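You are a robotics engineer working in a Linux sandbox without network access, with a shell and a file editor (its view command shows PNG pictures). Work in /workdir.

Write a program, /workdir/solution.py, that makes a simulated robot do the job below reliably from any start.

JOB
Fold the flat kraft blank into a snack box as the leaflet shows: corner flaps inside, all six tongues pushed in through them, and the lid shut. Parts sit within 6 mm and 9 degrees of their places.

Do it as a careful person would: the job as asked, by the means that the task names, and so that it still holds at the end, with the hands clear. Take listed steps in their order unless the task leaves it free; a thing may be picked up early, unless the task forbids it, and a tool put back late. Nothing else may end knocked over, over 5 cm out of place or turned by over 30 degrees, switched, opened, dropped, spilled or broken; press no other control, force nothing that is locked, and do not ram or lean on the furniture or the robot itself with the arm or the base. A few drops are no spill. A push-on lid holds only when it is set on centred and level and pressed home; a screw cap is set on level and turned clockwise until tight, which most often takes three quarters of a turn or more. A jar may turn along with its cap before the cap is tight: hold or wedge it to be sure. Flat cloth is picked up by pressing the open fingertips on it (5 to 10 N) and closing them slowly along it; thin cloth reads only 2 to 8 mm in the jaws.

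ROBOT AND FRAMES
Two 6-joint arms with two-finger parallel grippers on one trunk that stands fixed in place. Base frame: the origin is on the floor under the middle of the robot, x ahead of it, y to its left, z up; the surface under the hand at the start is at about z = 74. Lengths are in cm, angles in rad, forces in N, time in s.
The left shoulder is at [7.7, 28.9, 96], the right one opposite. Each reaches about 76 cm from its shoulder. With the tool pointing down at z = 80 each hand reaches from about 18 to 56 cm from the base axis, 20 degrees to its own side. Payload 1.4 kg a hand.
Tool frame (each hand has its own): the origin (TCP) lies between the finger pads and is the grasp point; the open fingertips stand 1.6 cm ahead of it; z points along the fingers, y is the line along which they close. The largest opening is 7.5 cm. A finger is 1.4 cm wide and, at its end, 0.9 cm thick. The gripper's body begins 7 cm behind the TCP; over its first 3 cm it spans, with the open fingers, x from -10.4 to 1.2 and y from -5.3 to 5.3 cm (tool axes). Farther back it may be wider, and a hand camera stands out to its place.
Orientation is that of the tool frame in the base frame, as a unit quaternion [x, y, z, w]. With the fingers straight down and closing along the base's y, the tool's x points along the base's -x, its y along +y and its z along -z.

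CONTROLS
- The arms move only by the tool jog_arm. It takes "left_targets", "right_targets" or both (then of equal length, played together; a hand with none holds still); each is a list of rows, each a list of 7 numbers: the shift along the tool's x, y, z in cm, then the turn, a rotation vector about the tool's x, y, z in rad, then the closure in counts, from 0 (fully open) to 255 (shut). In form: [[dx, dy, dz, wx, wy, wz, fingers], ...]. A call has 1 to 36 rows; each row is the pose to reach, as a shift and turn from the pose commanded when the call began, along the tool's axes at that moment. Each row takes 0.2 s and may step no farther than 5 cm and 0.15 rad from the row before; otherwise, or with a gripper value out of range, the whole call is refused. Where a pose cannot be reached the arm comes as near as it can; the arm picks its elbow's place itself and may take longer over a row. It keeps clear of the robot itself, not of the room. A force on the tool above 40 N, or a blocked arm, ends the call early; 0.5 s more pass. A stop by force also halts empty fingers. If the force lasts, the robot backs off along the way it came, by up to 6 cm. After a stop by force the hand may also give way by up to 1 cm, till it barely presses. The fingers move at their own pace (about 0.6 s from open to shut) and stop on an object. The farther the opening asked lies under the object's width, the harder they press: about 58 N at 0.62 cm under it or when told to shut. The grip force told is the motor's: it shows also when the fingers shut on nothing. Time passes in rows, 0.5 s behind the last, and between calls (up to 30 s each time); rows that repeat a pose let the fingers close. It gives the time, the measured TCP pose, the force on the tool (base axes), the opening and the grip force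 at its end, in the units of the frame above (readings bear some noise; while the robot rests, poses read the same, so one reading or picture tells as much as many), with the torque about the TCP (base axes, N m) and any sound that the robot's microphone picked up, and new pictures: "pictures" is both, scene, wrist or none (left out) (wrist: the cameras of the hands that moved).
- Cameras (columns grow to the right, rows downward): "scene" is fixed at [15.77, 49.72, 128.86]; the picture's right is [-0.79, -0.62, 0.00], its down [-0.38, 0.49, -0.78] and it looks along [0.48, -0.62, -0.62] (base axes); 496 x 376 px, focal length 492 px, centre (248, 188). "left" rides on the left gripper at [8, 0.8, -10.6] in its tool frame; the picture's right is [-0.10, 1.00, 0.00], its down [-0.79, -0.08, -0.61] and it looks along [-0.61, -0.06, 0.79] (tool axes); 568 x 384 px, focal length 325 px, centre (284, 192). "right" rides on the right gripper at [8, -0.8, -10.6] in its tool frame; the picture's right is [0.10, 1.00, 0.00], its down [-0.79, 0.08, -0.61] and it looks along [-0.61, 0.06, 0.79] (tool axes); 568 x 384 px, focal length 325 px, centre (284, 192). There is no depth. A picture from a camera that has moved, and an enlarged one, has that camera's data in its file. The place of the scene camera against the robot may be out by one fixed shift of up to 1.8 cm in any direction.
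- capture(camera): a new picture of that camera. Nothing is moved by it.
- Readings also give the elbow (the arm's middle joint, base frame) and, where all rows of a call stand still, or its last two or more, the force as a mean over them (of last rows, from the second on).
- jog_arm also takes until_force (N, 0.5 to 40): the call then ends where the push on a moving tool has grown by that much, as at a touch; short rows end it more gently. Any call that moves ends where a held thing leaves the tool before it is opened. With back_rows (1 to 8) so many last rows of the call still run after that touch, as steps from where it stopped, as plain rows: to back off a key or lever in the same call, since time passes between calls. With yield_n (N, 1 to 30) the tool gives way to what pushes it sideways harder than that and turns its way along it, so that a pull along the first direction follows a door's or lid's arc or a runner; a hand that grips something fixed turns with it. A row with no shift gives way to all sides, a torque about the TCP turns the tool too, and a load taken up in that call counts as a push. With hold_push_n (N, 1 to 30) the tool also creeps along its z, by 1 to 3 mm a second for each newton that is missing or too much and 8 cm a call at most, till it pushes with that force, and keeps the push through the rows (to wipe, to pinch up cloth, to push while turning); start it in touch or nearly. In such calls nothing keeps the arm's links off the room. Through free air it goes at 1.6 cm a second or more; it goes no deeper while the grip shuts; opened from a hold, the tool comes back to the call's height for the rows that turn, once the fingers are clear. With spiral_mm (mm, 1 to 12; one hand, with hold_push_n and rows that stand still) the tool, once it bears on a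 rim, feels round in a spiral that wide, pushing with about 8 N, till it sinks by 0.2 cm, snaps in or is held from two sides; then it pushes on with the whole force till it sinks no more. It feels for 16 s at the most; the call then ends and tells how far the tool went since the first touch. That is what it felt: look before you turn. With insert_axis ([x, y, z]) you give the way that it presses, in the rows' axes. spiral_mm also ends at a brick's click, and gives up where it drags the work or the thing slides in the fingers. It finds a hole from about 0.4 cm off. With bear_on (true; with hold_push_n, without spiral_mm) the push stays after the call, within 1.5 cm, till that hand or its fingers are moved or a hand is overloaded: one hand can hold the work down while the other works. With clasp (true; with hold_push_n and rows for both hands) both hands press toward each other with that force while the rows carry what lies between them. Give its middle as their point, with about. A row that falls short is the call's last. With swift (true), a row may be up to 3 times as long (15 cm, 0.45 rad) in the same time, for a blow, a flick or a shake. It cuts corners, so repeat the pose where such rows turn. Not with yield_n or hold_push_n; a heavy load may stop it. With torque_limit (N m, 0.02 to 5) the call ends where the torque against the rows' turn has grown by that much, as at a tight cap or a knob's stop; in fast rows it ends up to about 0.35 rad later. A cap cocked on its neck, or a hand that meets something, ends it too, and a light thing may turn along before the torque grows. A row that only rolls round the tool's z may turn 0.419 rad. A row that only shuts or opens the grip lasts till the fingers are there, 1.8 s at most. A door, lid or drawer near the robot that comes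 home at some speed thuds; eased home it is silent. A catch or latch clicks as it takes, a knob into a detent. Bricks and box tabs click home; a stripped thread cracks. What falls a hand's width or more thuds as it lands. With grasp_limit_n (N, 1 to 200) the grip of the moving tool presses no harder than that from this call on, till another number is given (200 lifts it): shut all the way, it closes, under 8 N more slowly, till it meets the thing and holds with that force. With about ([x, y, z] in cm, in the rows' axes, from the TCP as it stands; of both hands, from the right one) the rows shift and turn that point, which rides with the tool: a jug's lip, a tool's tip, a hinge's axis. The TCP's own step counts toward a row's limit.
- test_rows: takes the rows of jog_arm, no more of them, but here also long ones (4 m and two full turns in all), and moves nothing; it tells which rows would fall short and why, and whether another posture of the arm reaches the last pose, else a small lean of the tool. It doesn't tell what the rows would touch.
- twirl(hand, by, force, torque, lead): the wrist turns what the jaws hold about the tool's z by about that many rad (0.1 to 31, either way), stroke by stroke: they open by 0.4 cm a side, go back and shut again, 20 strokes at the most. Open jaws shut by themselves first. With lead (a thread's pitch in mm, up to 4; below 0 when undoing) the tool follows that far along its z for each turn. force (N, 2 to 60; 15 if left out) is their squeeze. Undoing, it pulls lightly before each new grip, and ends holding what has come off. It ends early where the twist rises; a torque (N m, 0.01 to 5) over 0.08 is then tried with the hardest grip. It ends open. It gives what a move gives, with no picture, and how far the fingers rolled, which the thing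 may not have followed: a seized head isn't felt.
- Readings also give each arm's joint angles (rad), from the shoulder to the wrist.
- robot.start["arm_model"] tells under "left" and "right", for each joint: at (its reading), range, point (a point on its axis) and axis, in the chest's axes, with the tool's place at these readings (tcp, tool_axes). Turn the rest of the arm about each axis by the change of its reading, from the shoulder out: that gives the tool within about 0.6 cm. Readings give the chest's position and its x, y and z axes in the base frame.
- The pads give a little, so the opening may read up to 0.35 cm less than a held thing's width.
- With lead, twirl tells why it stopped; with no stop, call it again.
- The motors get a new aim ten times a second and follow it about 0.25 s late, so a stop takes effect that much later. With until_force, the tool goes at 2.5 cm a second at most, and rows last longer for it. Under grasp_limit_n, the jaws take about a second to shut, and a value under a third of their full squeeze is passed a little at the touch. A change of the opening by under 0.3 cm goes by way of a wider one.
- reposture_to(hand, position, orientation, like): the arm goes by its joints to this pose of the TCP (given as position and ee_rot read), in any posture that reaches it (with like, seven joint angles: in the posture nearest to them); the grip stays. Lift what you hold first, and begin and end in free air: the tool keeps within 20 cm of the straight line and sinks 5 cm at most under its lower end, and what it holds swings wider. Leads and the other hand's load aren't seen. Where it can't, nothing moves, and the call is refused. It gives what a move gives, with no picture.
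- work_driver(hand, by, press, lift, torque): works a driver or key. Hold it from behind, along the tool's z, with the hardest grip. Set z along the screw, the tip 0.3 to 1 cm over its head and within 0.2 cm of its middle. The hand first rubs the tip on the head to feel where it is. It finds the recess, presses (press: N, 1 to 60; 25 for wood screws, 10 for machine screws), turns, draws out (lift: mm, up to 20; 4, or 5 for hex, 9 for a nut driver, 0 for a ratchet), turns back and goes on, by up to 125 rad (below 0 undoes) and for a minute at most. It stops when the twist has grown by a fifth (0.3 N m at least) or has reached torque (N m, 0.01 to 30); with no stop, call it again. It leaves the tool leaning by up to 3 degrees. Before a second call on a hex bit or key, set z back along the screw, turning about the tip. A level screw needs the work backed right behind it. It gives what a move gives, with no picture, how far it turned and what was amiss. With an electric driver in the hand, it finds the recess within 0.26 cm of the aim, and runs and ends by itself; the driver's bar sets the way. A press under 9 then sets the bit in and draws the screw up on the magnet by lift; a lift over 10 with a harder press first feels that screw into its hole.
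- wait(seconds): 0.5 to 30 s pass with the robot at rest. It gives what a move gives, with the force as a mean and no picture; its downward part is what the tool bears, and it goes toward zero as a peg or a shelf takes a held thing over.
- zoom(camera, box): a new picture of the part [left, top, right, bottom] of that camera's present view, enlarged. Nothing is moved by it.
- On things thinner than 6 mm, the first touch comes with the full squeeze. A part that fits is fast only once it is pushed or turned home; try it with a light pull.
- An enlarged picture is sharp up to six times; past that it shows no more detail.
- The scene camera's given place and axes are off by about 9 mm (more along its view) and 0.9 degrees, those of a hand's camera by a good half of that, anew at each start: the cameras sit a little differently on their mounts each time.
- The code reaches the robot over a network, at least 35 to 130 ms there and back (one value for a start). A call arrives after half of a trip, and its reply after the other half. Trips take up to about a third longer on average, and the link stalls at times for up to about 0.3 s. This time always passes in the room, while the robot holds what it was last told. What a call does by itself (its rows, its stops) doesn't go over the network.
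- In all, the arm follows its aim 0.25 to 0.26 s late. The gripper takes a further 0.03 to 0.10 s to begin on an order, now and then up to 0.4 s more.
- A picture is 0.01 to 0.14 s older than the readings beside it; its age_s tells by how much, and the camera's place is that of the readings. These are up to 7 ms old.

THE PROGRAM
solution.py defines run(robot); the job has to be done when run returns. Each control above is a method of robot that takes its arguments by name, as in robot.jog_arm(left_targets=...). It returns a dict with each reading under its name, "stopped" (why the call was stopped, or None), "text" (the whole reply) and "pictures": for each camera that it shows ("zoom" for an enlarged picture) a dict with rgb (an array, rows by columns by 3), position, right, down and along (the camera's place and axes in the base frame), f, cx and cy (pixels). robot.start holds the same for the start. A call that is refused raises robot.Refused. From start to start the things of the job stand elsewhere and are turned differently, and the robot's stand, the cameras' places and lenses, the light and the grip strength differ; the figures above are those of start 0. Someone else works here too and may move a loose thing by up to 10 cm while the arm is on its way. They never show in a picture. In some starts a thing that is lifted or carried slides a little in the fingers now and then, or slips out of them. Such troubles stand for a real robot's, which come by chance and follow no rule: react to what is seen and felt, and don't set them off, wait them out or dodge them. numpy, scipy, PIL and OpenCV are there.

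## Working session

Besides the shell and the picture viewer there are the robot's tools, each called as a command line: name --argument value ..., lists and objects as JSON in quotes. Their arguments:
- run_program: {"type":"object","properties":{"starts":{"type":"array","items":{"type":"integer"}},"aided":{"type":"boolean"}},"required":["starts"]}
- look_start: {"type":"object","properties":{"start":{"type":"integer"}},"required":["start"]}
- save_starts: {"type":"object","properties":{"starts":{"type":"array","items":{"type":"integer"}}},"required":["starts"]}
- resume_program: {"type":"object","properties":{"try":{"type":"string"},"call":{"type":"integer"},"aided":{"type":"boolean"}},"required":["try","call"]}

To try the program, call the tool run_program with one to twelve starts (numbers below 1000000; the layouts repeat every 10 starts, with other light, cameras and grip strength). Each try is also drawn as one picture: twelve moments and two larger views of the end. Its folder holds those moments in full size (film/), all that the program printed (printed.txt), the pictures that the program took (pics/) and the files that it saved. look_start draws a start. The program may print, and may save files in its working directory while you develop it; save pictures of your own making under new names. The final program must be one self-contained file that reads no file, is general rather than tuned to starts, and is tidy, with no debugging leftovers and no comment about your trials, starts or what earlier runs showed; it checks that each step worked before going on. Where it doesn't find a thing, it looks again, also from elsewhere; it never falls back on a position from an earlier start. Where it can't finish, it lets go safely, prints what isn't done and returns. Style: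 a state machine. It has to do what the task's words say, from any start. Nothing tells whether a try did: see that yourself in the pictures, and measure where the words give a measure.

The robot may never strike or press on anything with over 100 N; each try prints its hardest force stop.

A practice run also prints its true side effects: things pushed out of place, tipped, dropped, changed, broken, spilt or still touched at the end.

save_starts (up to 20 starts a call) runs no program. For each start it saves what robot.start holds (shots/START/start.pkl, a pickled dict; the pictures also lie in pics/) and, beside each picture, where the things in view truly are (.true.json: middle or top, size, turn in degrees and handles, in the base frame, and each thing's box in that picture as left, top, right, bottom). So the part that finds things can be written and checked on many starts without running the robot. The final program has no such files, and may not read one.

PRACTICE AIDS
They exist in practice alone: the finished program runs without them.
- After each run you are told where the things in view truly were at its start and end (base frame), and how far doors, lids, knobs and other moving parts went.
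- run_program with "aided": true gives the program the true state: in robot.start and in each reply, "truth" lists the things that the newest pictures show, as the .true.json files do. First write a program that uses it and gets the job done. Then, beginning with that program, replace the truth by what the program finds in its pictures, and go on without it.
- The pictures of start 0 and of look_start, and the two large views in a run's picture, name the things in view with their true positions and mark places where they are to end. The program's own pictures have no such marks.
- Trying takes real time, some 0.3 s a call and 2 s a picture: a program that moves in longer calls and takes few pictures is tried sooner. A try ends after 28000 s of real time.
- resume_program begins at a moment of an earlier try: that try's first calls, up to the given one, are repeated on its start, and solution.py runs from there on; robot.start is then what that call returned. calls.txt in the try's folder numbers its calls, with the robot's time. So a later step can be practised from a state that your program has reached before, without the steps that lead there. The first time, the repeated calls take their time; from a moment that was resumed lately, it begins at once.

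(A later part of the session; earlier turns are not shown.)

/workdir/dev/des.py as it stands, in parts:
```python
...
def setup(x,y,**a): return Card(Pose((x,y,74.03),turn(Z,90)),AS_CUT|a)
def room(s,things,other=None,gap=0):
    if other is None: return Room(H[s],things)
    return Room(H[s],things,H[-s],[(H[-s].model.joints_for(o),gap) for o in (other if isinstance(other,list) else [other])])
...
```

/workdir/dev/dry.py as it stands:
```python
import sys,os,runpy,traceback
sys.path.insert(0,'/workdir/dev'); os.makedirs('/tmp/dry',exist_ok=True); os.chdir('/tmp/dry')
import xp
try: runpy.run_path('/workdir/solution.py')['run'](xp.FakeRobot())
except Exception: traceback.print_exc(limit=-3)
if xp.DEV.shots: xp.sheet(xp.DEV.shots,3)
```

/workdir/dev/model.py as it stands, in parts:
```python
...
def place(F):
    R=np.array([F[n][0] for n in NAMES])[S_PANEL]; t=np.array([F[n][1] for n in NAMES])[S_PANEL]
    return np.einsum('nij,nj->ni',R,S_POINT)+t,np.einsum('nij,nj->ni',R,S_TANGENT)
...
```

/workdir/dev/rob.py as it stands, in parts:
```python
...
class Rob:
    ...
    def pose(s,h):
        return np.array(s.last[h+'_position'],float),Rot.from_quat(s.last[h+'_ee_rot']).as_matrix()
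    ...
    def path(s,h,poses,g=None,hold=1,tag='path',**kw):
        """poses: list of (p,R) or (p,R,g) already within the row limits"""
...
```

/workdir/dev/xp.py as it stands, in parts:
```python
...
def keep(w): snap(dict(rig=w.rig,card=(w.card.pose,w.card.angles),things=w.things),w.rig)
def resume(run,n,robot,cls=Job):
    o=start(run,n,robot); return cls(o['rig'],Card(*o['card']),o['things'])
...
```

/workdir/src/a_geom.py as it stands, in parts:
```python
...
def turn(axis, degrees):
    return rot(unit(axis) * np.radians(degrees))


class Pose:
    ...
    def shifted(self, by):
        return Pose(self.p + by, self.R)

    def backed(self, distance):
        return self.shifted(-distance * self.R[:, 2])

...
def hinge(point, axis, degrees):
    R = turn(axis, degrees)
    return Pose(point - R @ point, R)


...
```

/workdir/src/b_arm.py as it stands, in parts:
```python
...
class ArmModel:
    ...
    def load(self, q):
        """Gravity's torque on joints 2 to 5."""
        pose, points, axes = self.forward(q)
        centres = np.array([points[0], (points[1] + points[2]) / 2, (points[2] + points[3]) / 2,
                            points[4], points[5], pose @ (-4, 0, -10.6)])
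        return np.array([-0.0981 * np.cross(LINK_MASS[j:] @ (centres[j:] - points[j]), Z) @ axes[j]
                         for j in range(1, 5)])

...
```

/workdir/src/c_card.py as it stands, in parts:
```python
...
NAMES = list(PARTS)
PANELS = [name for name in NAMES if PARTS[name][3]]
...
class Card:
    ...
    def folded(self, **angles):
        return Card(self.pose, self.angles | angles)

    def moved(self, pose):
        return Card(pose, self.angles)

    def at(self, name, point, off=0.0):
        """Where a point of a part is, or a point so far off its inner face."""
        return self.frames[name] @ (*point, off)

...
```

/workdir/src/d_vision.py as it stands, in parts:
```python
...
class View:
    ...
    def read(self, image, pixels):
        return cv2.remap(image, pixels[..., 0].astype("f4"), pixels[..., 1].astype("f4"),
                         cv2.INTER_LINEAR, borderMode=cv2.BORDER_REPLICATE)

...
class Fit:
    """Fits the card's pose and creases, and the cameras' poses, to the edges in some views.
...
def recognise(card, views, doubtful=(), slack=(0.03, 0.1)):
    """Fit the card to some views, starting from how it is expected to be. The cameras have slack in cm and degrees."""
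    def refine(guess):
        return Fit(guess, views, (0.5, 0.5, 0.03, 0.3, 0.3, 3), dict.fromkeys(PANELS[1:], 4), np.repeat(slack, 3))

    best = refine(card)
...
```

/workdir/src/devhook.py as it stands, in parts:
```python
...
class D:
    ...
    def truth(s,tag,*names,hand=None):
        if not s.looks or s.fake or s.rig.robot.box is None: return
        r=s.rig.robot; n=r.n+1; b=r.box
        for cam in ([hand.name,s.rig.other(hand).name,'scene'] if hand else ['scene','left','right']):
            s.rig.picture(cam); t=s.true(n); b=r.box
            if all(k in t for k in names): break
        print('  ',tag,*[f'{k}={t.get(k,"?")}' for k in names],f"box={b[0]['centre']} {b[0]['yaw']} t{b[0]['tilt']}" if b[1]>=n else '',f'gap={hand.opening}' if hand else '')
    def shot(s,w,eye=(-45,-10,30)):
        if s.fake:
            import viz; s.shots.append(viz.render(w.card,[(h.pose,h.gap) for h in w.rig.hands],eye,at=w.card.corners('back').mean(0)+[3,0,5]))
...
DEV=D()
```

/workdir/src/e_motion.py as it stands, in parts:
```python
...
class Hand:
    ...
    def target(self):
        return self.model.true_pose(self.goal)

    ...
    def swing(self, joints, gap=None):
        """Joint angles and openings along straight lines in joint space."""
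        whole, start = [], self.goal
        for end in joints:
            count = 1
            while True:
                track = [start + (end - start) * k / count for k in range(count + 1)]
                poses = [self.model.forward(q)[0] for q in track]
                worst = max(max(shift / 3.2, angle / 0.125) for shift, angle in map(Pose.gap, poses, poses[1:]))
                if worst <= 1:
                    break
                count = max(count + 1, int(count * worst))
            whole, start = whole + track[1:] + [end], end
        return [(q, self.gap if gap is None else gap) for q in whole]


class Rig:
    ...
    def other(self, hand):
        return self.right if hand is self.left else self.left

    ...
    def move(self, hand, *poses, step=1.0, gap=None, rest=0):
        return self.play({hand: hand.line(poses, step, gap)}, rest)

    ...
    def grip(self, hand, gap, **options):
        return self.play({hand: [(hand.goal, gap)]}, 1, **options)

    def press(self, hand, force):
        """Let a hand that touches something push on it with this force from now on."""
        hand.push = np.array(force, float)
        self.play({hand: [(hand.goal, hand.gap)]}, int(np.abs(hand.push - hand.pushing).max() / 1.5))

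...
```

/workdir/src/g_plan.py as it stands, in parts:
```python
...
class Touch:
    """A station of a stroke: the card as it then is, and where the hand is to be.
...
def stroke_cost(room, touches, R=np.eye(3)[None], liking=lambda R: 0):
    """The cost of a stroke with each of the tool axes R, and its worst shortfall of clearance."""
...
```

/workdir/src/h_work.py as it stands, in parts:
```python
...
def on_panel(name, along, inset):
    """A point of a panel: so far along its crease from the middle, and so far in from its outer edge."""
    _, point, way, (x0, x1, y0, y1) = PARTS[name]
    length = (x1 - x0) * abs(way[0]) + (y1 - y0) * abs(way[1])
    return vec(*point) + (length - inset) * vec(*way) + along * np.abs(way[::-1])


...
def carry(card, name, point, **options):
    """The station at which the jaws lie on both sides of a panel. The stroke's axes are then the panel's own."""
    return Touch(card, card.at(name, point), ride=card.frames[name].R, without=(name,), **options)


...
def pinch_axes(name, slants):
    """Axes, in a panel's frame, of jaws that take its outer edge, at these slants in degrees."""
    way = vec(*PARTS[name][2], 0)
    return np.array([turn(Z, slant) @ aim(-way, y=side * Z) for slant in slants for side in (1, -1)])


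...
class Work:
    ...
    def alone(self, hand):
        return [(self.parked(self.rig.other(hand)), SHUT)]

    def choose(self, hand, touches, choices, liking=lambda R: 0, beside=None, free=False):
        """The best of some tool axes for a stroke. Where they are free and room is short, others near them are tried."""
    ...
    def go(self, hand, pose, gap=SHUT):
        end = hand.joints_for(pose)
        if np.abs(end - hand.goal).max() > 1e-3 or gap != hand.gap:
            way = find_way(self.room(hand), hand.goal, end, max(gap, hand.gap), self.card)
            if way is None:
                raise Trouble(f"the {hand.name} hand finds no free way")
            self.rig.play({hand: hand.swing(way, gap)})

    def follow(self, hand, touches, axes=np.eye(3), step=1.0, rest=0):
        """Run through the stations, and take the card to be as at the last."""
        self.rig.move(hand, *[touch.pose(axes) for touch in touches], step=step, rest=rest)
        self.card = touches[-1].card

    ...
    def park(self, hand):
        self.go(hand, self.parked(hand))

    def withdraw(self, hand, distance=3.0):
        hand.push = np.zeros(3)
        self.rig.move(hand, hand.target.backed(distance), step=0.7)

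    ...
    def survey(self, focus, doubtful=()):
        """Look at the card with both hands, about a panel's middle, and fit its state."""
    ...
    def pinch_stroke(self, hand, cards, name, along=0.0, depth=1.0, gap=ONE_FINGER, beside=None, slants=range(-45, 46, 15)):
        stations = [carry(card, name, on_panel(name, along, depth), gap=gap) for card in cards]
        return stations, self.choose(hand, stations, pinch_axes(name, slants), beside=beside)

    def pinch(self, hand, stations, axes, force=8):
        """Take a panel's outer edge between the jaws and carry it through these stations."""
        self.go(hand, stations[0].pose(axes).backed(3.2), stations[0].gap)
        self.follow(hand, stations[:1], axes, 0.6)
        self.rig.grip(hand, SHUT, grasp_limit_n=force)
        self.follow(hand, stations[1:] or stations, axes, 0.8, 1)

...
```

View /workdir/runs/062_start7/film.png

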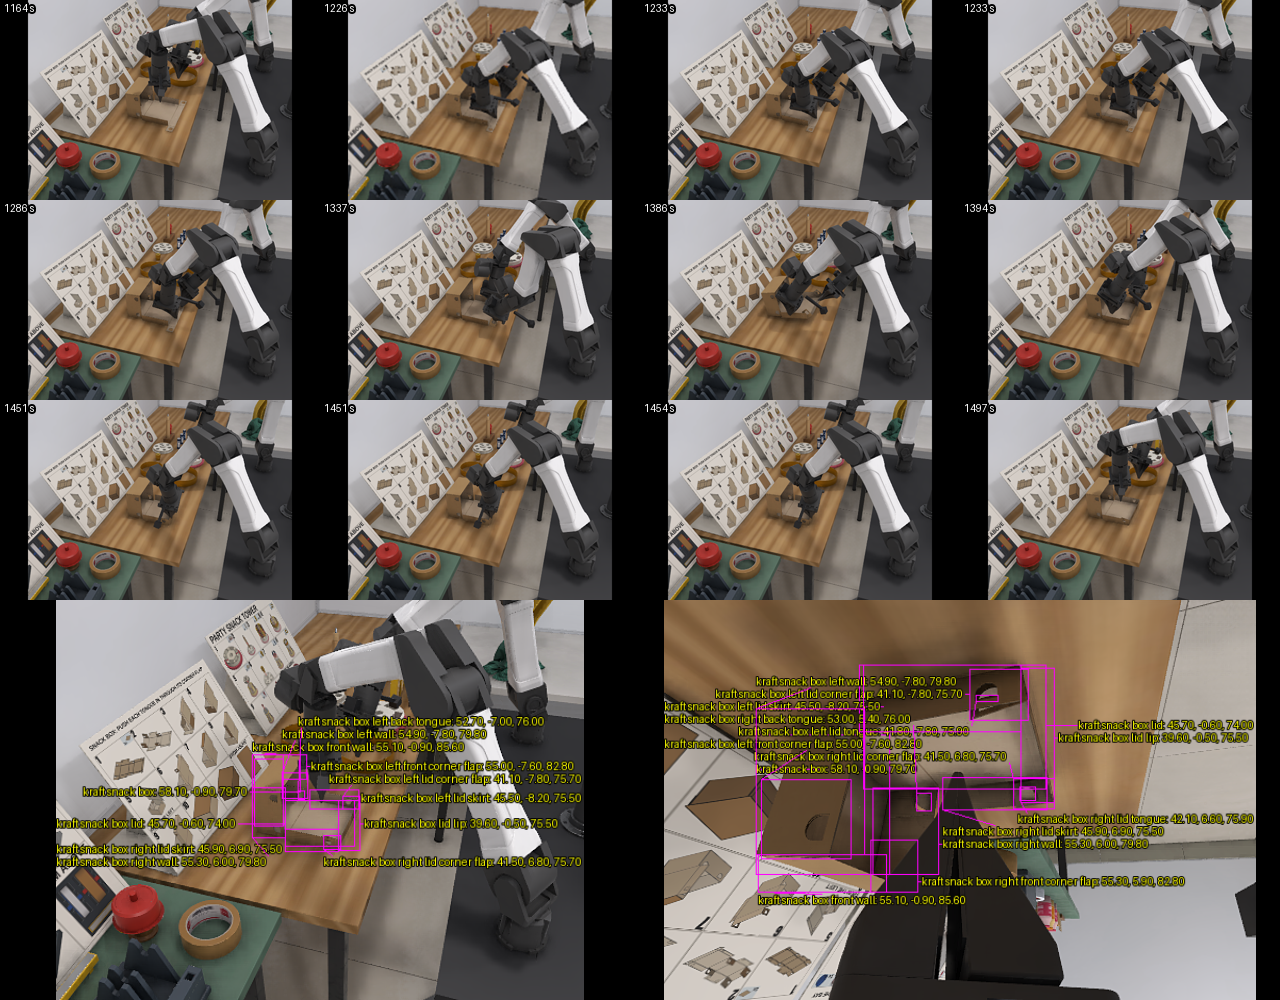

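View /workdir/runs/062_start7/seen_807.png

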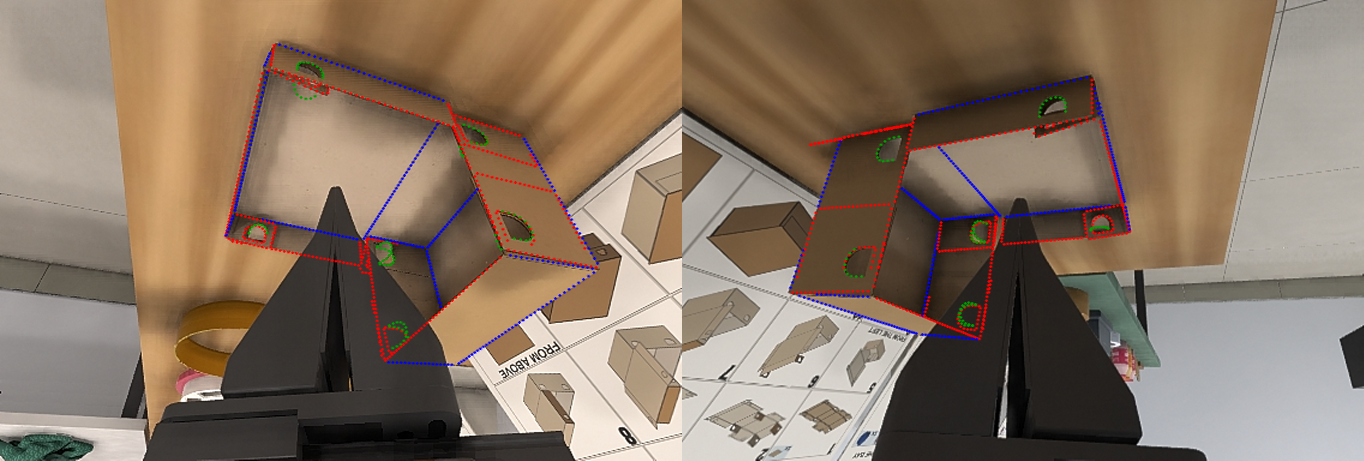

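```bash
cd /workdir; cat >> src/i_job.py <<'EOF'

    def stand_up(self, _):
        """Take a skirt and tip the box from its back onto its floor, drawing it nearer on its lower edge."""
        card, plans = self.card, []
        edge = card.creases["floor"][0]
        cards = [card.moved(hinge(edge, card.pose.R[:, 0], 90 * t).shifted(t * (self.lip_x + 4 - edge[0]) * X) @ card.pose)
                 for t in np.linspace(0, 1, 10)]
        hand, skirt = (self.rig.left, "skirtR") if edge[1] > 0 else (self.rig.right, "skirtL")
        self.park(self.rig.other(hand))
        self.pinch(hand, *self.pinch_stroke(hand, cards, skirt, -1, 1.4, 2, slants=range(-60, 61, 5)), 20)
        DEV.truth("stood", "lid", "lip", "skirtL", "skirtR"); DEV.shot(self, (-20, -50, 15))  # DEV
        self.rig.grip(hand, 2)
        self.withdraw(hand)
        self.survey("back", ["lid"])

    def shut_lid(self, _):
        """Straddle the ridge between lid and lip, and bear it down along its arc, which also holds the box in place."""
        rig, card = self.rig, self.card
        hand, across = rig.left if card.pose.p[1] > 0 else rig.right, card.pose.R[:, 0]
        cards = [card.folded(lid=angle) for angle in np.linspace(card.angles["lid"], 90, 10)]
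        stations = [Touch(state, state.creases["lip"][0], gap=2, lead=(0, 0, -0.9), without=("lid", "lip"),
                          ride=turn(across, np.interp(state.angles["lid"], (0, 90), (-30, 15)))) for state in cards]
        axes = self.choose(hand, stations, np.array([turn(card.pose.R[:, 2], lean) @ aim(-Z, x=way * across)
                                                     for lean in range(-40, 41, 10) for way in (1, -1)]), beside=self.alone(hand))
        self.park(rig.other(hand))
        self.go(hand, stations[0].pose(axes).backed(3), 2)
        self.follow(hand, stations[:1], axes, 0.5)
        DEV.truth("on", "lid", "lip"); DEV.shot(self, (-20, -50, 15))  # DEV
        for k in (1, 4, 7):  # DEV
            self.follow(hand, stations[k:k + 3], axes, 0.6)
            DEV.truth("arc", "lid", "lip"); DEV.shot(self, (-20, -50, 15))  # DEV
        rig.press(hand, -7 * Z)
        DEV.truth("pressed", "lid", "lip", "skirtL", "skirtR", "lidtongueL", "lidtongueR")  # DEV
        rig.press(hand, 0 * Z)
        self.withdraw(hand)
        self.survey("lid", ["lid"])
EOF
python3 - <<'EOF'
import re
p='/workdir/src/d_vision.py'; s=open(p).read()
s=s.replace("""    def refine(guess):
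        return Fit(guess, views, (0.5, 0.5, 0.03, 0.3, 0.3, 3), dict.fromkeys(PANELS[1:], 4), np.repeat(slack, 3))
""","""    spread = (0.5, 0.5, 0.1, 2, 2, 3) if card.upright() else (0.5, 0.5, 0.03, 0.3, 0.3, 3)

    def refine(guess):
        return Fit(guess, views, spread, dict.fromkeys(PANELS[1:], 4), np.repeat(slack, 3))
""")
open(p,'w').write(s)
p='/workdir/src/c_card.py'; s=open(p).read()
s=s.replace("""    def at(self, name, point, off=0.0):""","""    def upright(self):
        \"\"\"Whether the box stands on its floor, rather than lying on its back wall.\"\"\"
        return self.pose.R[2, 1] > 0.7

    def at(self, name, point, off=0.0):""")
open(p,'w').write(s)
EOF
cat > solution.py <<'EOF'
import sys
sys.path.insert(0,'/workdir/dev')
from xp import *
def run(robot):
    w=resume('062_start7',808,robot); DEV.verbose=True
    w.card=w.card.folded(lidtongueL=40,lidtongueR=40); rig=w.rig
    w.survey('lid',[])
    w.stand_up(None); keep(w)
    print(w.card.pose.p,w.card.pose.R,w.card.angles['floor'])
    w.shut_lid(None); keep(w)
    DEV.truth('end',*NAMES[1:])
EOF
time python3 dev/dry.py
```

```text
   choose L (-65, 78, 0) -0.3/-4.5
   choose R (-65, 62, 0) -0.1/-3.2
   choose R (0, 30, -2) inf/infTraceback (most recent call last):
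  File "/workdir/src/i_job.py", line 172, in stand_up
    self.pinch(hand, *self.pinch_stroke(hand, cards, skirt, -1, 1.4, 2, slants=range(-60, 61, 5)), 20)
                      ~~~~~~~~~~~~~~~~~^^^^^^^^^^^^^^^^^^^^^^^^^^^^^^^^^^^^^^^^^^^^^^^^^^^^^^^^^^
  File "/workdir/src/h_work.py", line 377, in pinch_stroke
    return stations, self.choose(hand, stations, pinch_axes(name, slants), beside=beside)
                     ~~~~~~~~~~~^^^^^^^^^^^^^^^^^^^^^^^^^^^^^^^^^^^^^^^^^^^^^^^^^^^^^^^^^
  File "/workdir/src/h_work.py", line 173, in choose
    raise Trouble(f"the {hand.name} hand has no way to reach the card")
e_motion.Trouble: the right hand has no way to reach the card

real	0m1.073s
user	0m1.028s
sys	0m0.089s
```

```bash
cd /workdir; cat > /tmp/s1.py <<'EOF'
import sys; sys.path.insert(0,'/workdir/dev')
from des import *
A=dict(floor=89,front=90,wallL=90,wallR=90,frontflapL=90,frontflapR=90,backflapL=90,backflapR=90,skirtL=90,skirtR=90,lip=84,lidflapL=92,lidflapR=92)
card=setup(63.8,0,**A); edge=card.creases['floor'][0]
for s in (1,-1):
  sk='skirt'+SUF[s]; rm=room(s,np.zeros((0,3)))
  for xe in (36,41,46,50):
    out=[]
    for t in (0,.3,.6,.8,1):
        c=card.moved(hinge(edge,card.pose.R[:,0],90*t).shifted(t*(xe-edge[0])*X)@card.pose)
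        st=carry(c,sk,on_panel(sk,-1,1.4),gap=2); sl=list(range(-80,81,10)); ch=pinch_axes(sk,sl)
        cost=[stroke_cost(rm,[st],a[None])[0][0] for a in ch]
        out.append(f't{t}: '+' '.join(f"{sl[i//2]}{'+-'[i%2]}:{v:.1f}" for i,v in enumerate(cost) if v<3))
    print(s,xe,*out,sep='\n   ')
  break
EOF
python3 /tmp/s1.py
```

```text
1
   36
   t0: 30-:1.1 40-:-0.1 50-:2.4
   t0.3: 30-:1.1 40-:-0.1 50-:-0.0 60-:0.1 70-:2.8
   t0.6: 40-:0.4 50-:-0.0 60-:0.1 70-:2.8
   t0.8: 60-:0.4 70-:2.8
   t1: 
1
   41
   t0: 30-:1.1 40-:-0.1 50-:2.4
   t0.3: 30-:1.1 40-:-0.1 50-:-0.0 60-:0.1 70-:2.8
   t0.6: 50-:-0.0 60-:0.1 70-:2.8
   t0.8: 70-:2.8
   t1: 
1
   46
   t0: 30-:1.1 40-:-0.1 50-:2.4
   t0.3: 30-:1.1 40-:-0.1 50-:-0.0 60-:0.1 70-:2.8
   t0.6: 50-:0.5 60-:0.1 70-:2.8
   t0.8: 
   t1: 
1
   50
   t0: 30-:1.1 40-:-0.1 50-:2.4
   t0.3: 30-:1.1 40-:-0.1 50-:-0.0 60-:0.1 70-:2.8
   t0.6: 60-:0.1 70-:2.8
   t0.8: 
   t1: 
```

```bash
cd /workdir; cat > /tmp/s1.py <<'EOF'
import sys; sys.path.insert(0,'/workdir/dev')
from des import *
A=dict(floor=89,front=90,wallL=90,wallR=90,frontflapL=90,frontflapR=90,backflapL=90,backflapR=90,skirtL=90,skirtR=90,lip=84,lidflapL=92,lidflapR=92)
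for x0,y0 in ((63.8,-3),(63.8,3),(68,10)):
 card=setup(x0,y0,**A); edge=card.creases['floor'][0]
 for s in (1,-1):
  sk='skirt'+SUF[s]; rm=room(s,np.zeros((0,3)))
  for xe in (x0-22,x0-18):
   out=[]
   for psi in (20,30,40,50,60):
    cards=[card.moved(hinge(edge,Z,s*psi*t).shifted(t*(xe-edge[0])*X)@hinge(edge,card.pose.R[:,0],90*t)@card.pose) for t in np.linspace(0,1,7)]
    st=[carry(c,sk,on_panel(sk,-1,1.4),gap=2) for c in cards]; sl=list(range(30,61,5)); ch=pinch_axes(sk,[s*v for v in sl])
    cost=stroke_cost(rm,st,ch)[0]; i=np.argmin(cost)
    out.append(f'psi{psi}: {sl[i//2]} {cost[i]:.1f}')
   print(x0,y0,s,round(xe),*out,sep='  ')
EOF
python3 /tmp/s1.py
```

```text
63.8  -3  1  42  psi20: 30 inf  psi30: 30 inf  psi40: 55 7.3  psi50: 45 0.1  psi60: 40 -0.1
63.8  -3  1  46  psi20: 30 inf  psi30: 30 inf  psi40: 30 inf  psi50: 50 3.0  psi60: 45 0.2
63.8  -3  -1  42  psi20: 30 inf  psi30: 30 inf  psi40: 55 7.3  psi50: 45 0.1  psi60: 40 -0.1
63.8  -3  -1  46  psi20: 30 inf  psi30: 30 inf  psi40: 30 inf  psi50: 50 2.9  psi60: 45 -0.0
63.8  3  1  42  psi20: 30 inf  psi30: 30 inf  psi40: 55 7.3  psi50: 45 0.1  psi60: 40 -0.1
63.8  3  1  46  psi20: 30 inf  psi30: 30 inf  psi40: 30 inf  psi50: 50 2.9  psi60: 45 -0.0
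63.8  3  -1  42  psi20: 30 inf  psi30: 30 inf  psi40: 55 7.3  psi50: 45 0.1  psi60: 40 -0.1
63.8  3  -1  46  psi20: 30 inf  psi30: 30 inf  psi40: 30 inf  psi50: 50 3.0  psi60: 45 0.2
68  10  1  46  psi20: 30 inf  psi30: 30 inf  psi40: 30 inf  psi50: 55 7.4  psi60: 45 0.2
68  10  1  50  psi20: 30 inf  psi30: 30 inf  psi40: 30 inf  psi50: 30 inf  psi60: 50 2.9
68  10  -1  46  psi20: 30 inf  psi30: 30 inf  psi40: 30 inf  psi50: 30 inf  psi60: 30 inf
68  10  -1  50  psi20: 30 inf  psi30: 30 inf  psi40: 30 inf  psi50: 30 inf  psi60: 30 inf
```

```bash
cd /workdir; cat > /tmp/s1.py <<'EOF'
import sys; sys.path.insert(0,'/workdir/dev')
from des import *
A=dict(floor=89,front=90,wallL=90,wallR=90,frontflapL=90,frontflapR=90,backflapL=90,backflapR=90,skirtL=90,skirtR=90,lip=84,lidflapL=92,lidflapR=92)
s=1; sk='skirt'+SUF[s]; rm=room(s,np.zeros((0,3)))
for x0,y0,cxs in ((63.8,-3,(41,45)),(63.8,3,(41,45)),(68,10,(50,))):
 card=setup(x0,y0,**A); edge=card.creases['floor'][0]
 for cx in cxs:
  for dy in (0,4):
   out=[]
   for psi in (50,60,70,80,90):
    end=vec(cx,y0+dy,edge[2])-5.7*turn(Z,psi)[:,0]
    cards=[card.moved(hinge(edge,Z,s*psi*t).shifted(t*(end-edge))@hinge(edge,card.pose.R[:,0],90*t)@card.pose) for t in np.linspace(0,1,7)]
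    st=[carry(c,sk,on_panel(sk,-1,1.4),gap=2) for c in cards]; sl=list(range(30,61,5)); ch=pinch_axes(sk,[s*v for v in sl])
    cost=stroke_cost(rm,st,ch)[0]; i=np.argmin(cost)
    c=cards[-1]; across=c.pose.R[:,0]; res=''
    for hs in (1,-1):
      cs=[c.folded(lid=a) for a in np.linspace(0,90,7)]
      stations=[Touch(state, state.creases["lip"][0], gap=2, lead=(0, 0, -0.9), without=("lid", "lip"), ride=turn(across, np.interp(state.angles["lid"], (0, 90), (-30, 15)))) for state in cs]
      leans=[(l,w) for l in range(-40,41,10) for w in (1,-1)]
      ch=np.array([turn(c.pose.R[:,2],l)@aim(-Z,x=w*across) for l,w in leans]); co=stroke_cost(room(hs,np.zeros((0,3))),stations,ch)[0]; j=np.argmin(co)
      res+=f' {leans[j]}{co[j]:.1f}'
    out.append(f'psi{psi}: {sl[i//2]} {cost[i]:.1f} |{res}')
   print(x0,y0,cx,dy,*out,sep='\n   ')
EOF
python3 /tmp/s1.py
```

```text
63.8
   -3
   41
   0
   psi50: 45 -0.1 | (-20, 1)-0.2 (-40, 1)inf
   psi60: 35 -0.2 | (-30, 1)-0.1 (-30, -1)1.9
   psi70: 35 -0.1 | (-40, 1)-0.1 (-40, 1)-0.1
   psi80: 30 inf | (-40, 1)0.7 (-30, 1)-0.1
   psi90: 30 inf | (-40, 1)inf (-20, 1)-0.2
63.8
   -3
   41
   4
   psi50: 40 -0.1 | (-20, 1)-0.2 (-40, 1)inf
   psi60: 35 -0.2 | (-30, 1)-0.1 (-40, 1)inf
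   psi70: 35 -0.2 | (-30, 1)-0.1 (-30, -1)1.9
   psi80: 30 inf | (-40, 1)-0.1 (-40, 1)-0.1
   psi90: 30 inf | (-40, 1)inf (-30, 1)-0.1
63.8
   -3
   45
   0
   psi50: 45 0.2 | (-30, 1)-0.1 (-40, 1)inf
   psi60: 45 0.0 | (-30, 1)-0.1 (-40, -1)5.2
   psi70: 45 -0.1 | (-40, 1)-0.1 (-40, 1)-0.0
   psi80: 30 inf | (-40, 1)inf (-40, 1)-0.1
   psi90: 30 inf | (-40, 1)inf (-30, 1)-0.1
63.8
   -3
   45
   4
   psi50: 45 0.0 | (-20, 1)-0.2 (-40, 1)inf
   psi60: 45 -0.1 | (-30, 1)-0.1 (-40, 1)inf
   psi70: 40 -0.1 | (-30, 1)-0.1 (-40, -1)5.0
   psi80: 40 0.3 | (-40, 1)-0.1 (-40, 1)0.1
   psi90: 30 inf | (-40, 1)inf (-40, 1)-0.1
63.8
   3
   41
   0
   psi50: 40 -0.1 | (-20, 1)-0.2 (-40, 1)inf
   psi60: 35 -0.2 | (-20, 1)-0.2 (-40, 1)inf
   psi70: 35 -0.2 | (-30, 1)-0.1 (-40, -1)5.2
   psi80: 35 0.3 | (-40, 1)-0.1 (-40, 1)0.0
   psi90: 30 inf | (-40, 1)0.1 (-40, 1)-0.1
63.8
   3
   41
   4
   psi50: 40 -0.1 | (-10, 1)-0.2 (-40, 1)inf
   psi60: 35 -0.2 | (-20, 1)-0.2 (-40, 1)inf
   psi70: 35 -0.2 | (-20, 1)-0.2 (-40, 1)inf
   psi80: 35 -0.2 | (-30, 1)-0.1 (-40, -1)5.3
   psi90: 30 inf | (-40, 1)-0.1 (-40, 1)0.3
63.8
   3
   45
   0
   psi50: 45 0.0 | (-20, 1)-0.2 (-40, 1)inf
   psi60: 40 -0.1 | (-20, 1)-0.2 (-40, 1)inf
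   psi70: 35 -0.2 | (-30, 1)-0.1 (-40, 1)inf
   psi80: 35 0.1 | (-40, 1)-0.1 (-40, 1)inf
   psi90: 30 inf | (-40, 1)0.7 (-40, 1)-0.1
63.8
   3
   45
   4
   psi50: 45 0.0 | (-10, 1)-0.2 (-40, 1)inf
   psi60: 40 -0.1 | (-20, 1)-0.2 (-40, 1)inf
   psi70: 35 -0.2 | (-30, 1)-0.1 (-40, 1)inf
   psi80: 35 -0.2 | (-30, 1)-0.1 (-40, 1)inf
   psi90: 30 inf | (-40, 1)-0.1 (-40, 1)inf
68
   10
   50
   0
   psi50: 55 7.3 | (-20, 1)-0.2 (-40, 1)inf
   psi60: 45 0.2 | (-20, 1)-0.2 (-40, 1)inf
   psi70: 45 -0.1 | (-30, 1)-0.1 (-40, 1)inf
   psi80: 40 -0.1 | (-30, 1)-0.1 (-40, 1)inf
   psi90: 35 0.1 | (-40, 1)-0.1 (-40, 1)inf
68
   10
   50
   4
   psi50: 55 7.4 | (-20, 1)-0.2 (-40, 1)inf
   psi60: 45 0.3 | (-10, 1)-0.2 (-40, 1)inf
   psi70: 45 -0.1 | (-20, 1)-0.2 (-40, 1)inf
   psi80: 40 -0.1 | (-30, 1)-0.1 (-40, 1)inf
   psi90: 35 -0.2 | (-30, 1)-0.1 (-40, 1)inf
```

```bash
cd /workdir; python3 - <<'EOF'
p='/workdir/src/i_job.py'; s=open(p).read()
a=s.index("    def stand_up"); b=s.index("    def shut_lid")
s=s[:a]+'''    def stand_up(self, _):
        """Take a skirt and tip the box on its lower edge from its back onto its floor, swinging it to suit the wrist."""
        card, hand, swing = self.card, self.rig.left, 62
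        edge = card.creases["floor"][0]
        end = vec(max(43, self.lip_x + 6.6), self.goal.p[1] + 1, edge[2]) - 5.7 * turn(Z, swing)[:, 0]
        cards = [card.moved(hinge(edge, Z, swing * t).shifted(t * (end - edge))
                            @ hinge(edge, card.pose.R[:, 0], card.angles["floor"] * t) @ card.pose)
                 for t in np.linspace(0, 1, 13)]
        self.park(self.rig.right)
        self.pinch(hand, *self.pinch_stroke(hand, cards, "skirtR", -1, 1.4, 2, slants=range(30, 56, 5)), 20)
        DEV.truth("stood", "lid", "lip", "skirtL", "skirtR"); DEV.shot(self, (-20, -50, 15))  # DEV
        self.rig.grip(hand, 2)
        self.withdraw(hand)
        self.survey("floor", ["lid"])

'''+s[b:]
s=s.replace("hand, across = rig.left if card.pose.p[1] > 0 else rig.right, card.pose.R[:, 0]","hand, across = rig.left, card.pose.R[:, 0]")
open(p,'w').write(s)
EOF
time python3 dev/dry.py
```

```text
   choose L (-65, 78, 0) -0.3/-4.5
   choose R (-65, 62, 0) -0.1/-3.2
   choose L (-1, 50, 0) -0.1/-0.4
   choose L (-65, 78, 0) -0.3/-2.2
   choose R (-65, 62, 0) -0.1/-1.2
SNAP dry call 826 
[42.99 -3.95 68.32] [[-0.88 -0.01  0.48]
 [ 0.48 -0.01  0.88]
 [-0.    1.    0.02]] 88.68281475729951
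   choose L (2, 42, 42) 1.1/0.3
   choose L (-65, 78, 0) -0.3/-4.5
   choose R (-65, 62, 0) -0.1/-3.2
SNAP dry call 840 
real	0m2.957s
user	0m3.076s
sys	0m0.060s
```

View /tmp/v.png

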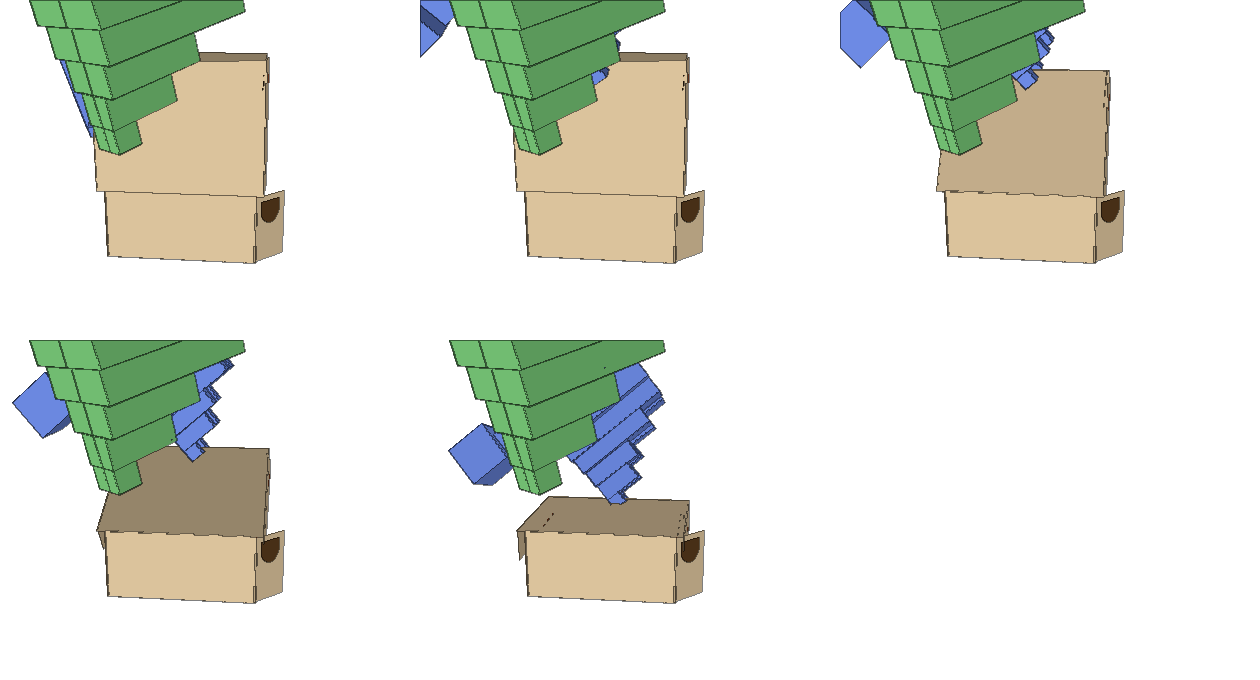

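```bash
cd /workdir; sed -i 's/(0, 90), (-30, 15)/(0, 90), (-25, 10)/; s/for lean in range(-40, 41, 10) for way in (1, -1)\]), beside=self.alone(hand))/for lean in range(-40, 41, 5) for way in (1, -1)]), beside=self.alone(hand))/' src/i_job.py
sed -i 's/lidtongueL=40,lidtongueR=40/lidtongueL=40,lidtongueR=40,wallL=90,wallR=90/' solution.py; python3 dev/dry.py
```

```text
   choose L (-65, 78, 0) -0.3/-4.5
   choose R (-65, 62, 0) -0.1/-3.2
   choose L (-1, 50, 0) -0.1/-0.4
   choose L (-65, 78, 0) -0.3/-2.2
   choose R (-65, 62, 0) -0.1/-1.2
SNAP dry call 826 
[42.99 -3.95 68.32] [[-0.88 -0.01  0.48]
 [ 0.48 -0.01  0.88]
 [-0.    1.    0.02]] 88.68281475729951
   choose L (-2, 44, 36) -0.2/-0.5
   choose L (-65, 78, 0) -0.3/-4.5
   choose R (-65, 62, 0) -0.1/-3.2
SNAP dry call 840 
```

resume_program --try "062_start7" --call 808 --aided true

```text
start 7: the program crashed; ended at 1538 s after 19 calls; force stops 0; side effects: kraft right lip ear is still touched; kraft right skirt is still touched; picture: runs/063_start7/film.png
truly, at the start (base frame, cm): kraft snack box middle [44.6, -4.2, 74.0], turned -1.0 degrees; kraft snack box left back tongue middle [33.1, 0.0, 75.0], turned to -0.0 degrees (shut 65.0, open 0.0); kraft snack box left lid skirt middle [36.1, 13.9, 74.3], turned to 12.0 degrees (shut 90.0, open 0.0); kraft snack box left back corner flap middle [36.3, 4.5, 74.0], turned to 0.0 degrees (shut 90.0, open 0.0); kraft snack box left lid tongue middle [35.9, 17.7, 74.4], turned to -0.0 degrees (shut 36.0, open 0.0); kraft snack box left front corner flap middle [34.7, -12.6, 74.7], turned to -0.0 degrees (shut 90.0, open 0.0); kraft snack box left front tongue middle [32.9, -7.8, 75.0], turned to -0.0 degrees (shut 65.0, open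 0.0); kraft snack box left lid corner flap middle [36.1, 21.2, 74.3], turned to -0.0 degrees (shut 90.0, open 0.0); kraft snack box left wall middle [34.7, -4.0, 74.7], turned to 11.9 degrees (shut 90.0, open 0.0); kraft snack box front wall middle [44.3, -13.0, 74.7], turned to 11.8 degrees (shut 90.0, open 0.0); kraft snack box lid middle [45.0, 13.7, 74.0], turned to -0.0 degrees (shut 90.0, open 0.0); kraft snack box back wall middle [44.8, 4.7, 74.0], turned to -0.0 degrees (shut 90.0, open 0.0); large gold collar middle [43.5, -30.0, 75.7], turned -90.0 degrees; kraft snack box lid lip middle [45.2, 21.0, 74.4], turned to 12.0 degrees (shut 90.0, open 0.0); kraft snack box right front corner flap middle [54.0, -13.1, 74.7], turned to -0.0 degrees (shut 90.0, open 0.0); kraft snack box right back corner flap middle [53.2, 4.0, 74.0], turned to 0.0 degrees (shut 90.0, open 0.0)
truly, at the end (base frame, cm): kraft snack box middle [42.8, -2.0, 74.0], turned 32.0 degrees; kraft snack box right lid corner flap middle [42.8, 12.1, 88.5], turned to 91.7 degrees (shut 90.0, open 0.0); kraft snack box right lid skirt middle [44.6, 9.6, 85.4], turned to 89.7 degrees (shut 90.0, open 0.0); kraft snack box left front tongue middle [39.6, -8.5, 79.2], turned to 61.5 degrees (shut 65.0, open 0.0); kraft snack box lid lip middle [35.8, 9.4, 89.5], turned to 83.5 degrees (shut 90.0, open 0.0); kraft snack box lid middle [37.6, 6.4, 84.4], turned to -49.3 degrees (shut 90.0, open 0.0); kraft snack box left front corner flap middle [38.6, -8.0, 77.1], turned to 89.7 degrees (shut 90.0, open 0.0); kraft snack box front wall middle [45.9, -6.9, 77.2], turned to 88.2 degrees (shut 90.0, open 0.0); kraft snack box right back tongue middle [46.1, 4.6, 79.2], turned to 62.1 degrees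 (shut 65.0, open 0.0); kraft snack box left wall middle [37.0, -5.6, 77.1], turned to 90.1 degrees (shut 90.0, open 0.0); kraft snack box right back corner flap middle [46.5, 5.0, 76.8], turned to 89.5 degrees (shut 90.0, open 0.0); kraft snack box left lid tongue middle [30.8, 3.9, 88.3], turned to 46.2 degrees (shut 36.0, open 0.0); kraft snack box back wall middle [39.9, 2.8, 77.2], turned to 91.7 degrees (shut 90.0, open 0.0); kraft snack box left lid corner flap middle [30.3, 4.4, 88.5], turned to 94.0 degrees (shut 90.0, open 0.0); kraft snack box right front tongue middle [50.2, -2.0, 79.2], turned to 62.9 degrees (shut 65.0, open 0.0); kraft snack box left lid skirt middle [31.8, 1.6, 85.4], turned to 90.5 degrees (shut 90.0, open 0.0)
truly, parts that move: kraft snack box left back tongue turns from 65 (shut) to 0 (open) degrees: -0 at the start, -0 to 61.5 on the way, 61.5 at the end; kraft snack box left lid skirt turns from 90 (shut) to 0 (open) degrees: 12 at the start, 12 to 90.9 on the way, 90.5 at the end; kraft snack box left back corner flap turns from 90 (shut) to 0 (open) degrees: 0 at the start, 0 to 89.8 on the way, 89.6 at the end; kraft snack box left lid tongue turns from 36 (shut) to 0 (open) degrees: -0 at the start, -0 to 85.2 on the way, 46.2 at the end; kraft snack box left front corner flap turns from 90 (shut) to 0 (open) degrees: -0 at the start, -0 to 89.9 on the way, 89.7 at the end; kraft snack box left front tongue turns from 65 (shut) to 0 (open) degrees: -0 at the start, -0 to 61.5 on the way, 61.5 at the end; kraft snack box left lid corner flap turns from 90 (shut) to 0 (open) degrees: -0 at the start, -0 to 161.2 on the way, 94 at the end; kraft snack box left wall turns from 90 (shut) to 0 (open) degrees: 11.9 at the start, 11.9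 to 90.3 on the way, 90.1 at the end
   choose L (-65, 78, 0) -0.3/-4.5
   choose R (-65, 62, 0) -0.1/-3.2
  SEEN 814 t=179 (1144, 1388) [63.  -0.3] 89.2 frontflapL=85(90) backtongueL=65(62) lidtongueL=40(46) frontflapR=86(90) backtongueR=65(62) lidtongueR=40(44)
   choose L (-3, 50, -3) -0.1/-0.4
   stood lid=4.7 lip=83.1 skirtL=90.5 skirtR=88.3 box=[46.5, 0.7, 74.5] 150.0 t4 
   choose L (-65, 78, 0) -0.3/-2.1
   choose R (-65, 62, 0) -0.1/-1.2
  SEEN 827 t=204 (446, 895) [36. -4.] 117.8 floor=85(92) front=91(88) lid=-2(-49) lip=24(84) frontflapL=85(90) backflapL=43(90) lidflapL=97(94) fronttongueL=65(62) backtongueL=65(62) lidtongueL=40(46) wallR=87(90) frontflapR=89 skirtR=87(90) lidflapR=0(92) backtongueR=65(62) lidtongueR=40(34)
Traceback (most recent call last):
  File "solution.py", line 8, in run
    w.stand_up(None); keep(w)
    ~~~~~~~~~~^^^^^^
  File "/workdir/src/i_job.py", line 177, in stand_up
    self.survey("floor", ["lid"])
    ~~~~~~~~~~~^^^^^^^^^^^^^^^^^^
  File "/workdir/src/h_work.py", line 243, in survey
    raise Trouble("the card is not to be seen")
e_motion.Trouble: the card is not to be seen
```

View /workdir/runs/063_start7/film.png

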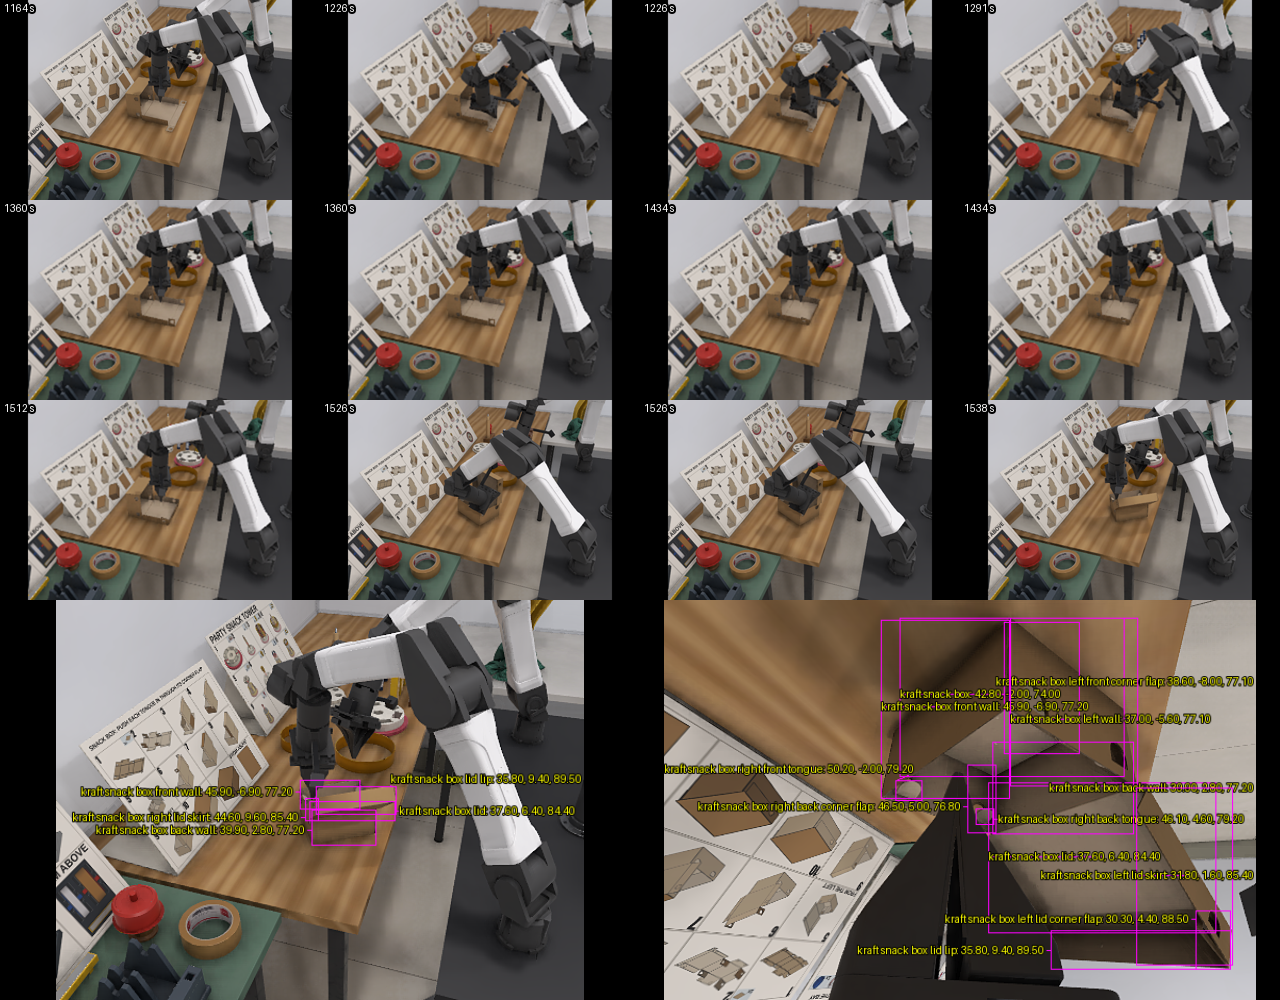

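```bash
cd /workdir; cat runs/063_start7/calls.txt | tail -22 | cut -c1-150; ls runs/063_start7/pics | tail; cat dev/pr.sh
```

```text
806 1493.6 s jog_arm
807 1493.7 s capture
808 1497.1 s zoom
809 1499.5 s jog_arm
810 1501.8 s jog_arm
811 1504.1 s jog_arm
812 1504.2 s capture
813 1506.6 s jog_arm
814 1506.8 s capture
815 1512.1 s jog_arm
816 1515.3 s jog_arm
817 1517.1 s jog_arm
818 1518.9 s jog_arm
819 1525.6 s jog_arm
820 1525.7 s capture
821 1526.9 s jog_arm
822 1528.5 s jog_arm
823 1532.7 s jog_arm
824 1535.0 s jog_arm
825 1535.1 s capture
826 1537.4 s jog_arm
827 1537.5 s capture
878_left.json
878_left.png
880_right.json
880_right.png
887_scene.json
887_scene.png
892_left.json
892_left.png
894_right.json
894_right.png
#!/bin/bash
# print the newest (or given) run's output, compactly
d=${1:-$(ls -d /workdir/runs/* | tail -1)}; [ -d "$d" ] || d=$(ls -d /workdir/runs/$1* | head -1)
sed 's/np.float64//g; s/, 74.[01]\]/]/; s/ t0//' $d/printed.txt | grep -v -E '^(left|right)_(ee_rot|moment|gripper|elbow|opening|force)|^chest|joints allow|^\s+[~^]+$|frozen runpy|robot_link|runpy.run_path' | cut -c1-${W:-170}
```

```bash
cd /workdir; python3 - <<'EOF'
import cv2,numpy as np
a=cv2.imread('runs/063_start7/pics/887_scene.png')[120:330,120:360]; a=cv2.resize(a,None,fx=2.2,fy=2.2,interpolation=cv2.INTER_CUBIC)
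b=cv2.imread('runs/063_start7/seen_814.png')
cv2.imwrite('/tmp/m.png',np.hstack([a[:461],b[:,:700]]))
EOF
python3 - <<'EOF'
import sys; sys.path.insert(0,'/workdir/dev')
from xp import *
import pickle
c,v,t=pickle.load(open('/workdir/runs/063_start7/seen_814.pkl','rb')); print(c.pose.p, t)
EOF
grep -n "def fitted" -A3 src/devhook.py | head; ls runs/063_start7/film
```

```text
[62.89 -0.22 73.99] {'lidtongueL': 46.3, 'lidflapL': 94.7, 'lidtongueR': 43.5, 'lidflapR': 92.9, 'skirtL': 90.5, 'skirtR': 88.2, 'frontflapR': 90.1, 'wallR': 90.1, 'front': 88.2, 'frontflapL': 89.8, 'lip': 83.1, 'backtongueR': 62.1, 'wallL': 90.1, 'backtongueL': 61.5, 'lid': 0.0, 'backflapR': 89.5, 'floor': 88.2}
23:    def fitted(s,w,fit):
24-        import devkit; from a_geom import rotvec
25-        r=w.rig.robot; t=s.true(r.n-4); c=fit.card; F=c.frames['floor']
26-        show=[f"{n}={a:.0f}"+(f"({t[n]:.0f})" if n in t and abs(t[n]-a)>1.5 else '' if n in t else '?') for n,a in c.angles.items() if abs(a-w.card.angles[n])>2 or abs(t.get(n,a)-a)>2.5]
00_1164s.png
01_1226s.png
02_1226s.png
03_1291s.png
04_1360s.png
05_1360s.png
06_1434s.png
07_1434s.png
08_1512s.png
09_1526s.png
10_1526s.png
11_1538s.png
```

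View /tmp/m.png

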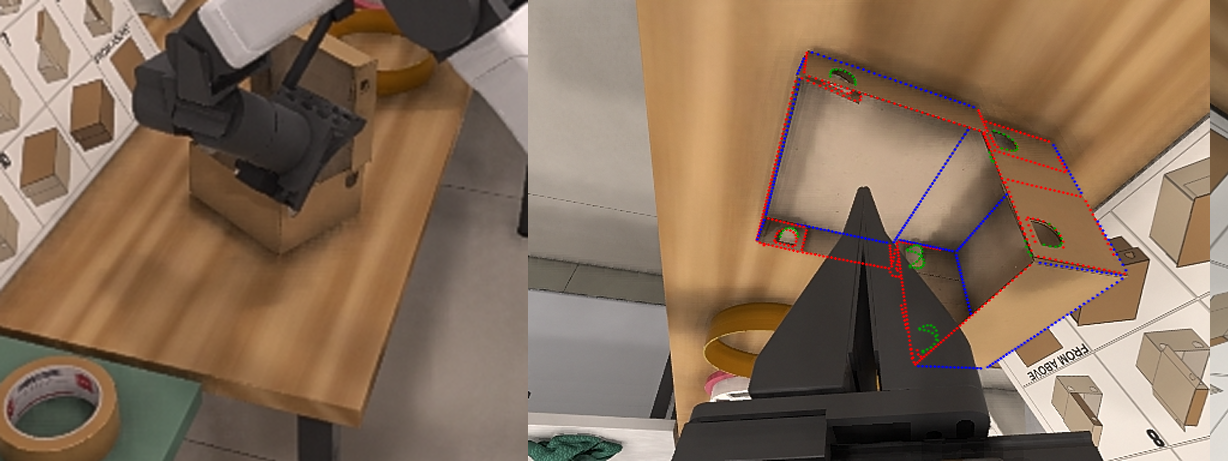

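```bash
cd /workdir; python3 - <<'EOF'
p='/workdir/src/i_job.py'; s=open(p).read()
s=s.replace('''        self.rig.grip(hand, 2)
        self.withdraw(hand)
        self.survey("floor", ["lid"])
''','''        self.rig.grip(hand, 2)
        self.rig.move(hand, hand.target.shifted(5 * self.card.pose.R[:, 2] + 1.5 * Z), step=0.7)
        self.survey("floor", ["lid"])
''')
s=s.replace('''                 for t in np.linspace(0, 1, 13)]
        self.park(self.rig.right)''','''                 for t in np.linspace(0, 1, 13)]
        cards.append(cards[-1].moved(cards[-1].pose.shifted(cards[-1].pose.R[:, 2])))
        self.park(self.rig.right)''')
open(p,'w').write(s)
p='/workdir/src/e_motion.py'; s=open(p).read()
s=s.replace('''        return [(q, self.gap if gap is None else gap) for q in whole]''','''        return [(q, self.gap if gap is None or 2 * k + 1 < len(whole) else gap) for k, q in enumerate(whole)]''')
s=s.replace('"""Joint angles and openings along straight lines in joint space."""','"""Joint angles and openings along straight lines in joint space. The opening changes half way."""')
open(p,'w').write(s)
EOF
python3 dev/dry.py
```

```text
   choose L (-65, 78, 0) -0.3/-4.5
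   choose R (-65, 62, 0) -0.1/-3.2
   choose L (-1, 50, 0) -0.1/-0.4
   choose L (-65, 78, 0) -0.3/-2.2
   choose R (-65, 62, 0) -0.1/-1.2
SNAP dry call 826 
[43.47 -3.07 68.34] [[-0.88 -0.01  0.48]
 [ 0.48 -0.01  0.88]
 [-0.    1.    0.02]] 88.68281475729951
   choose L (2, 48, 40) -0.2/-0.6
   choose L (-65, 78, 0) -0.3/-4.5
   choose R (-65, 62, 0) -0.1/-3.2
SNAP dry call 840 
```

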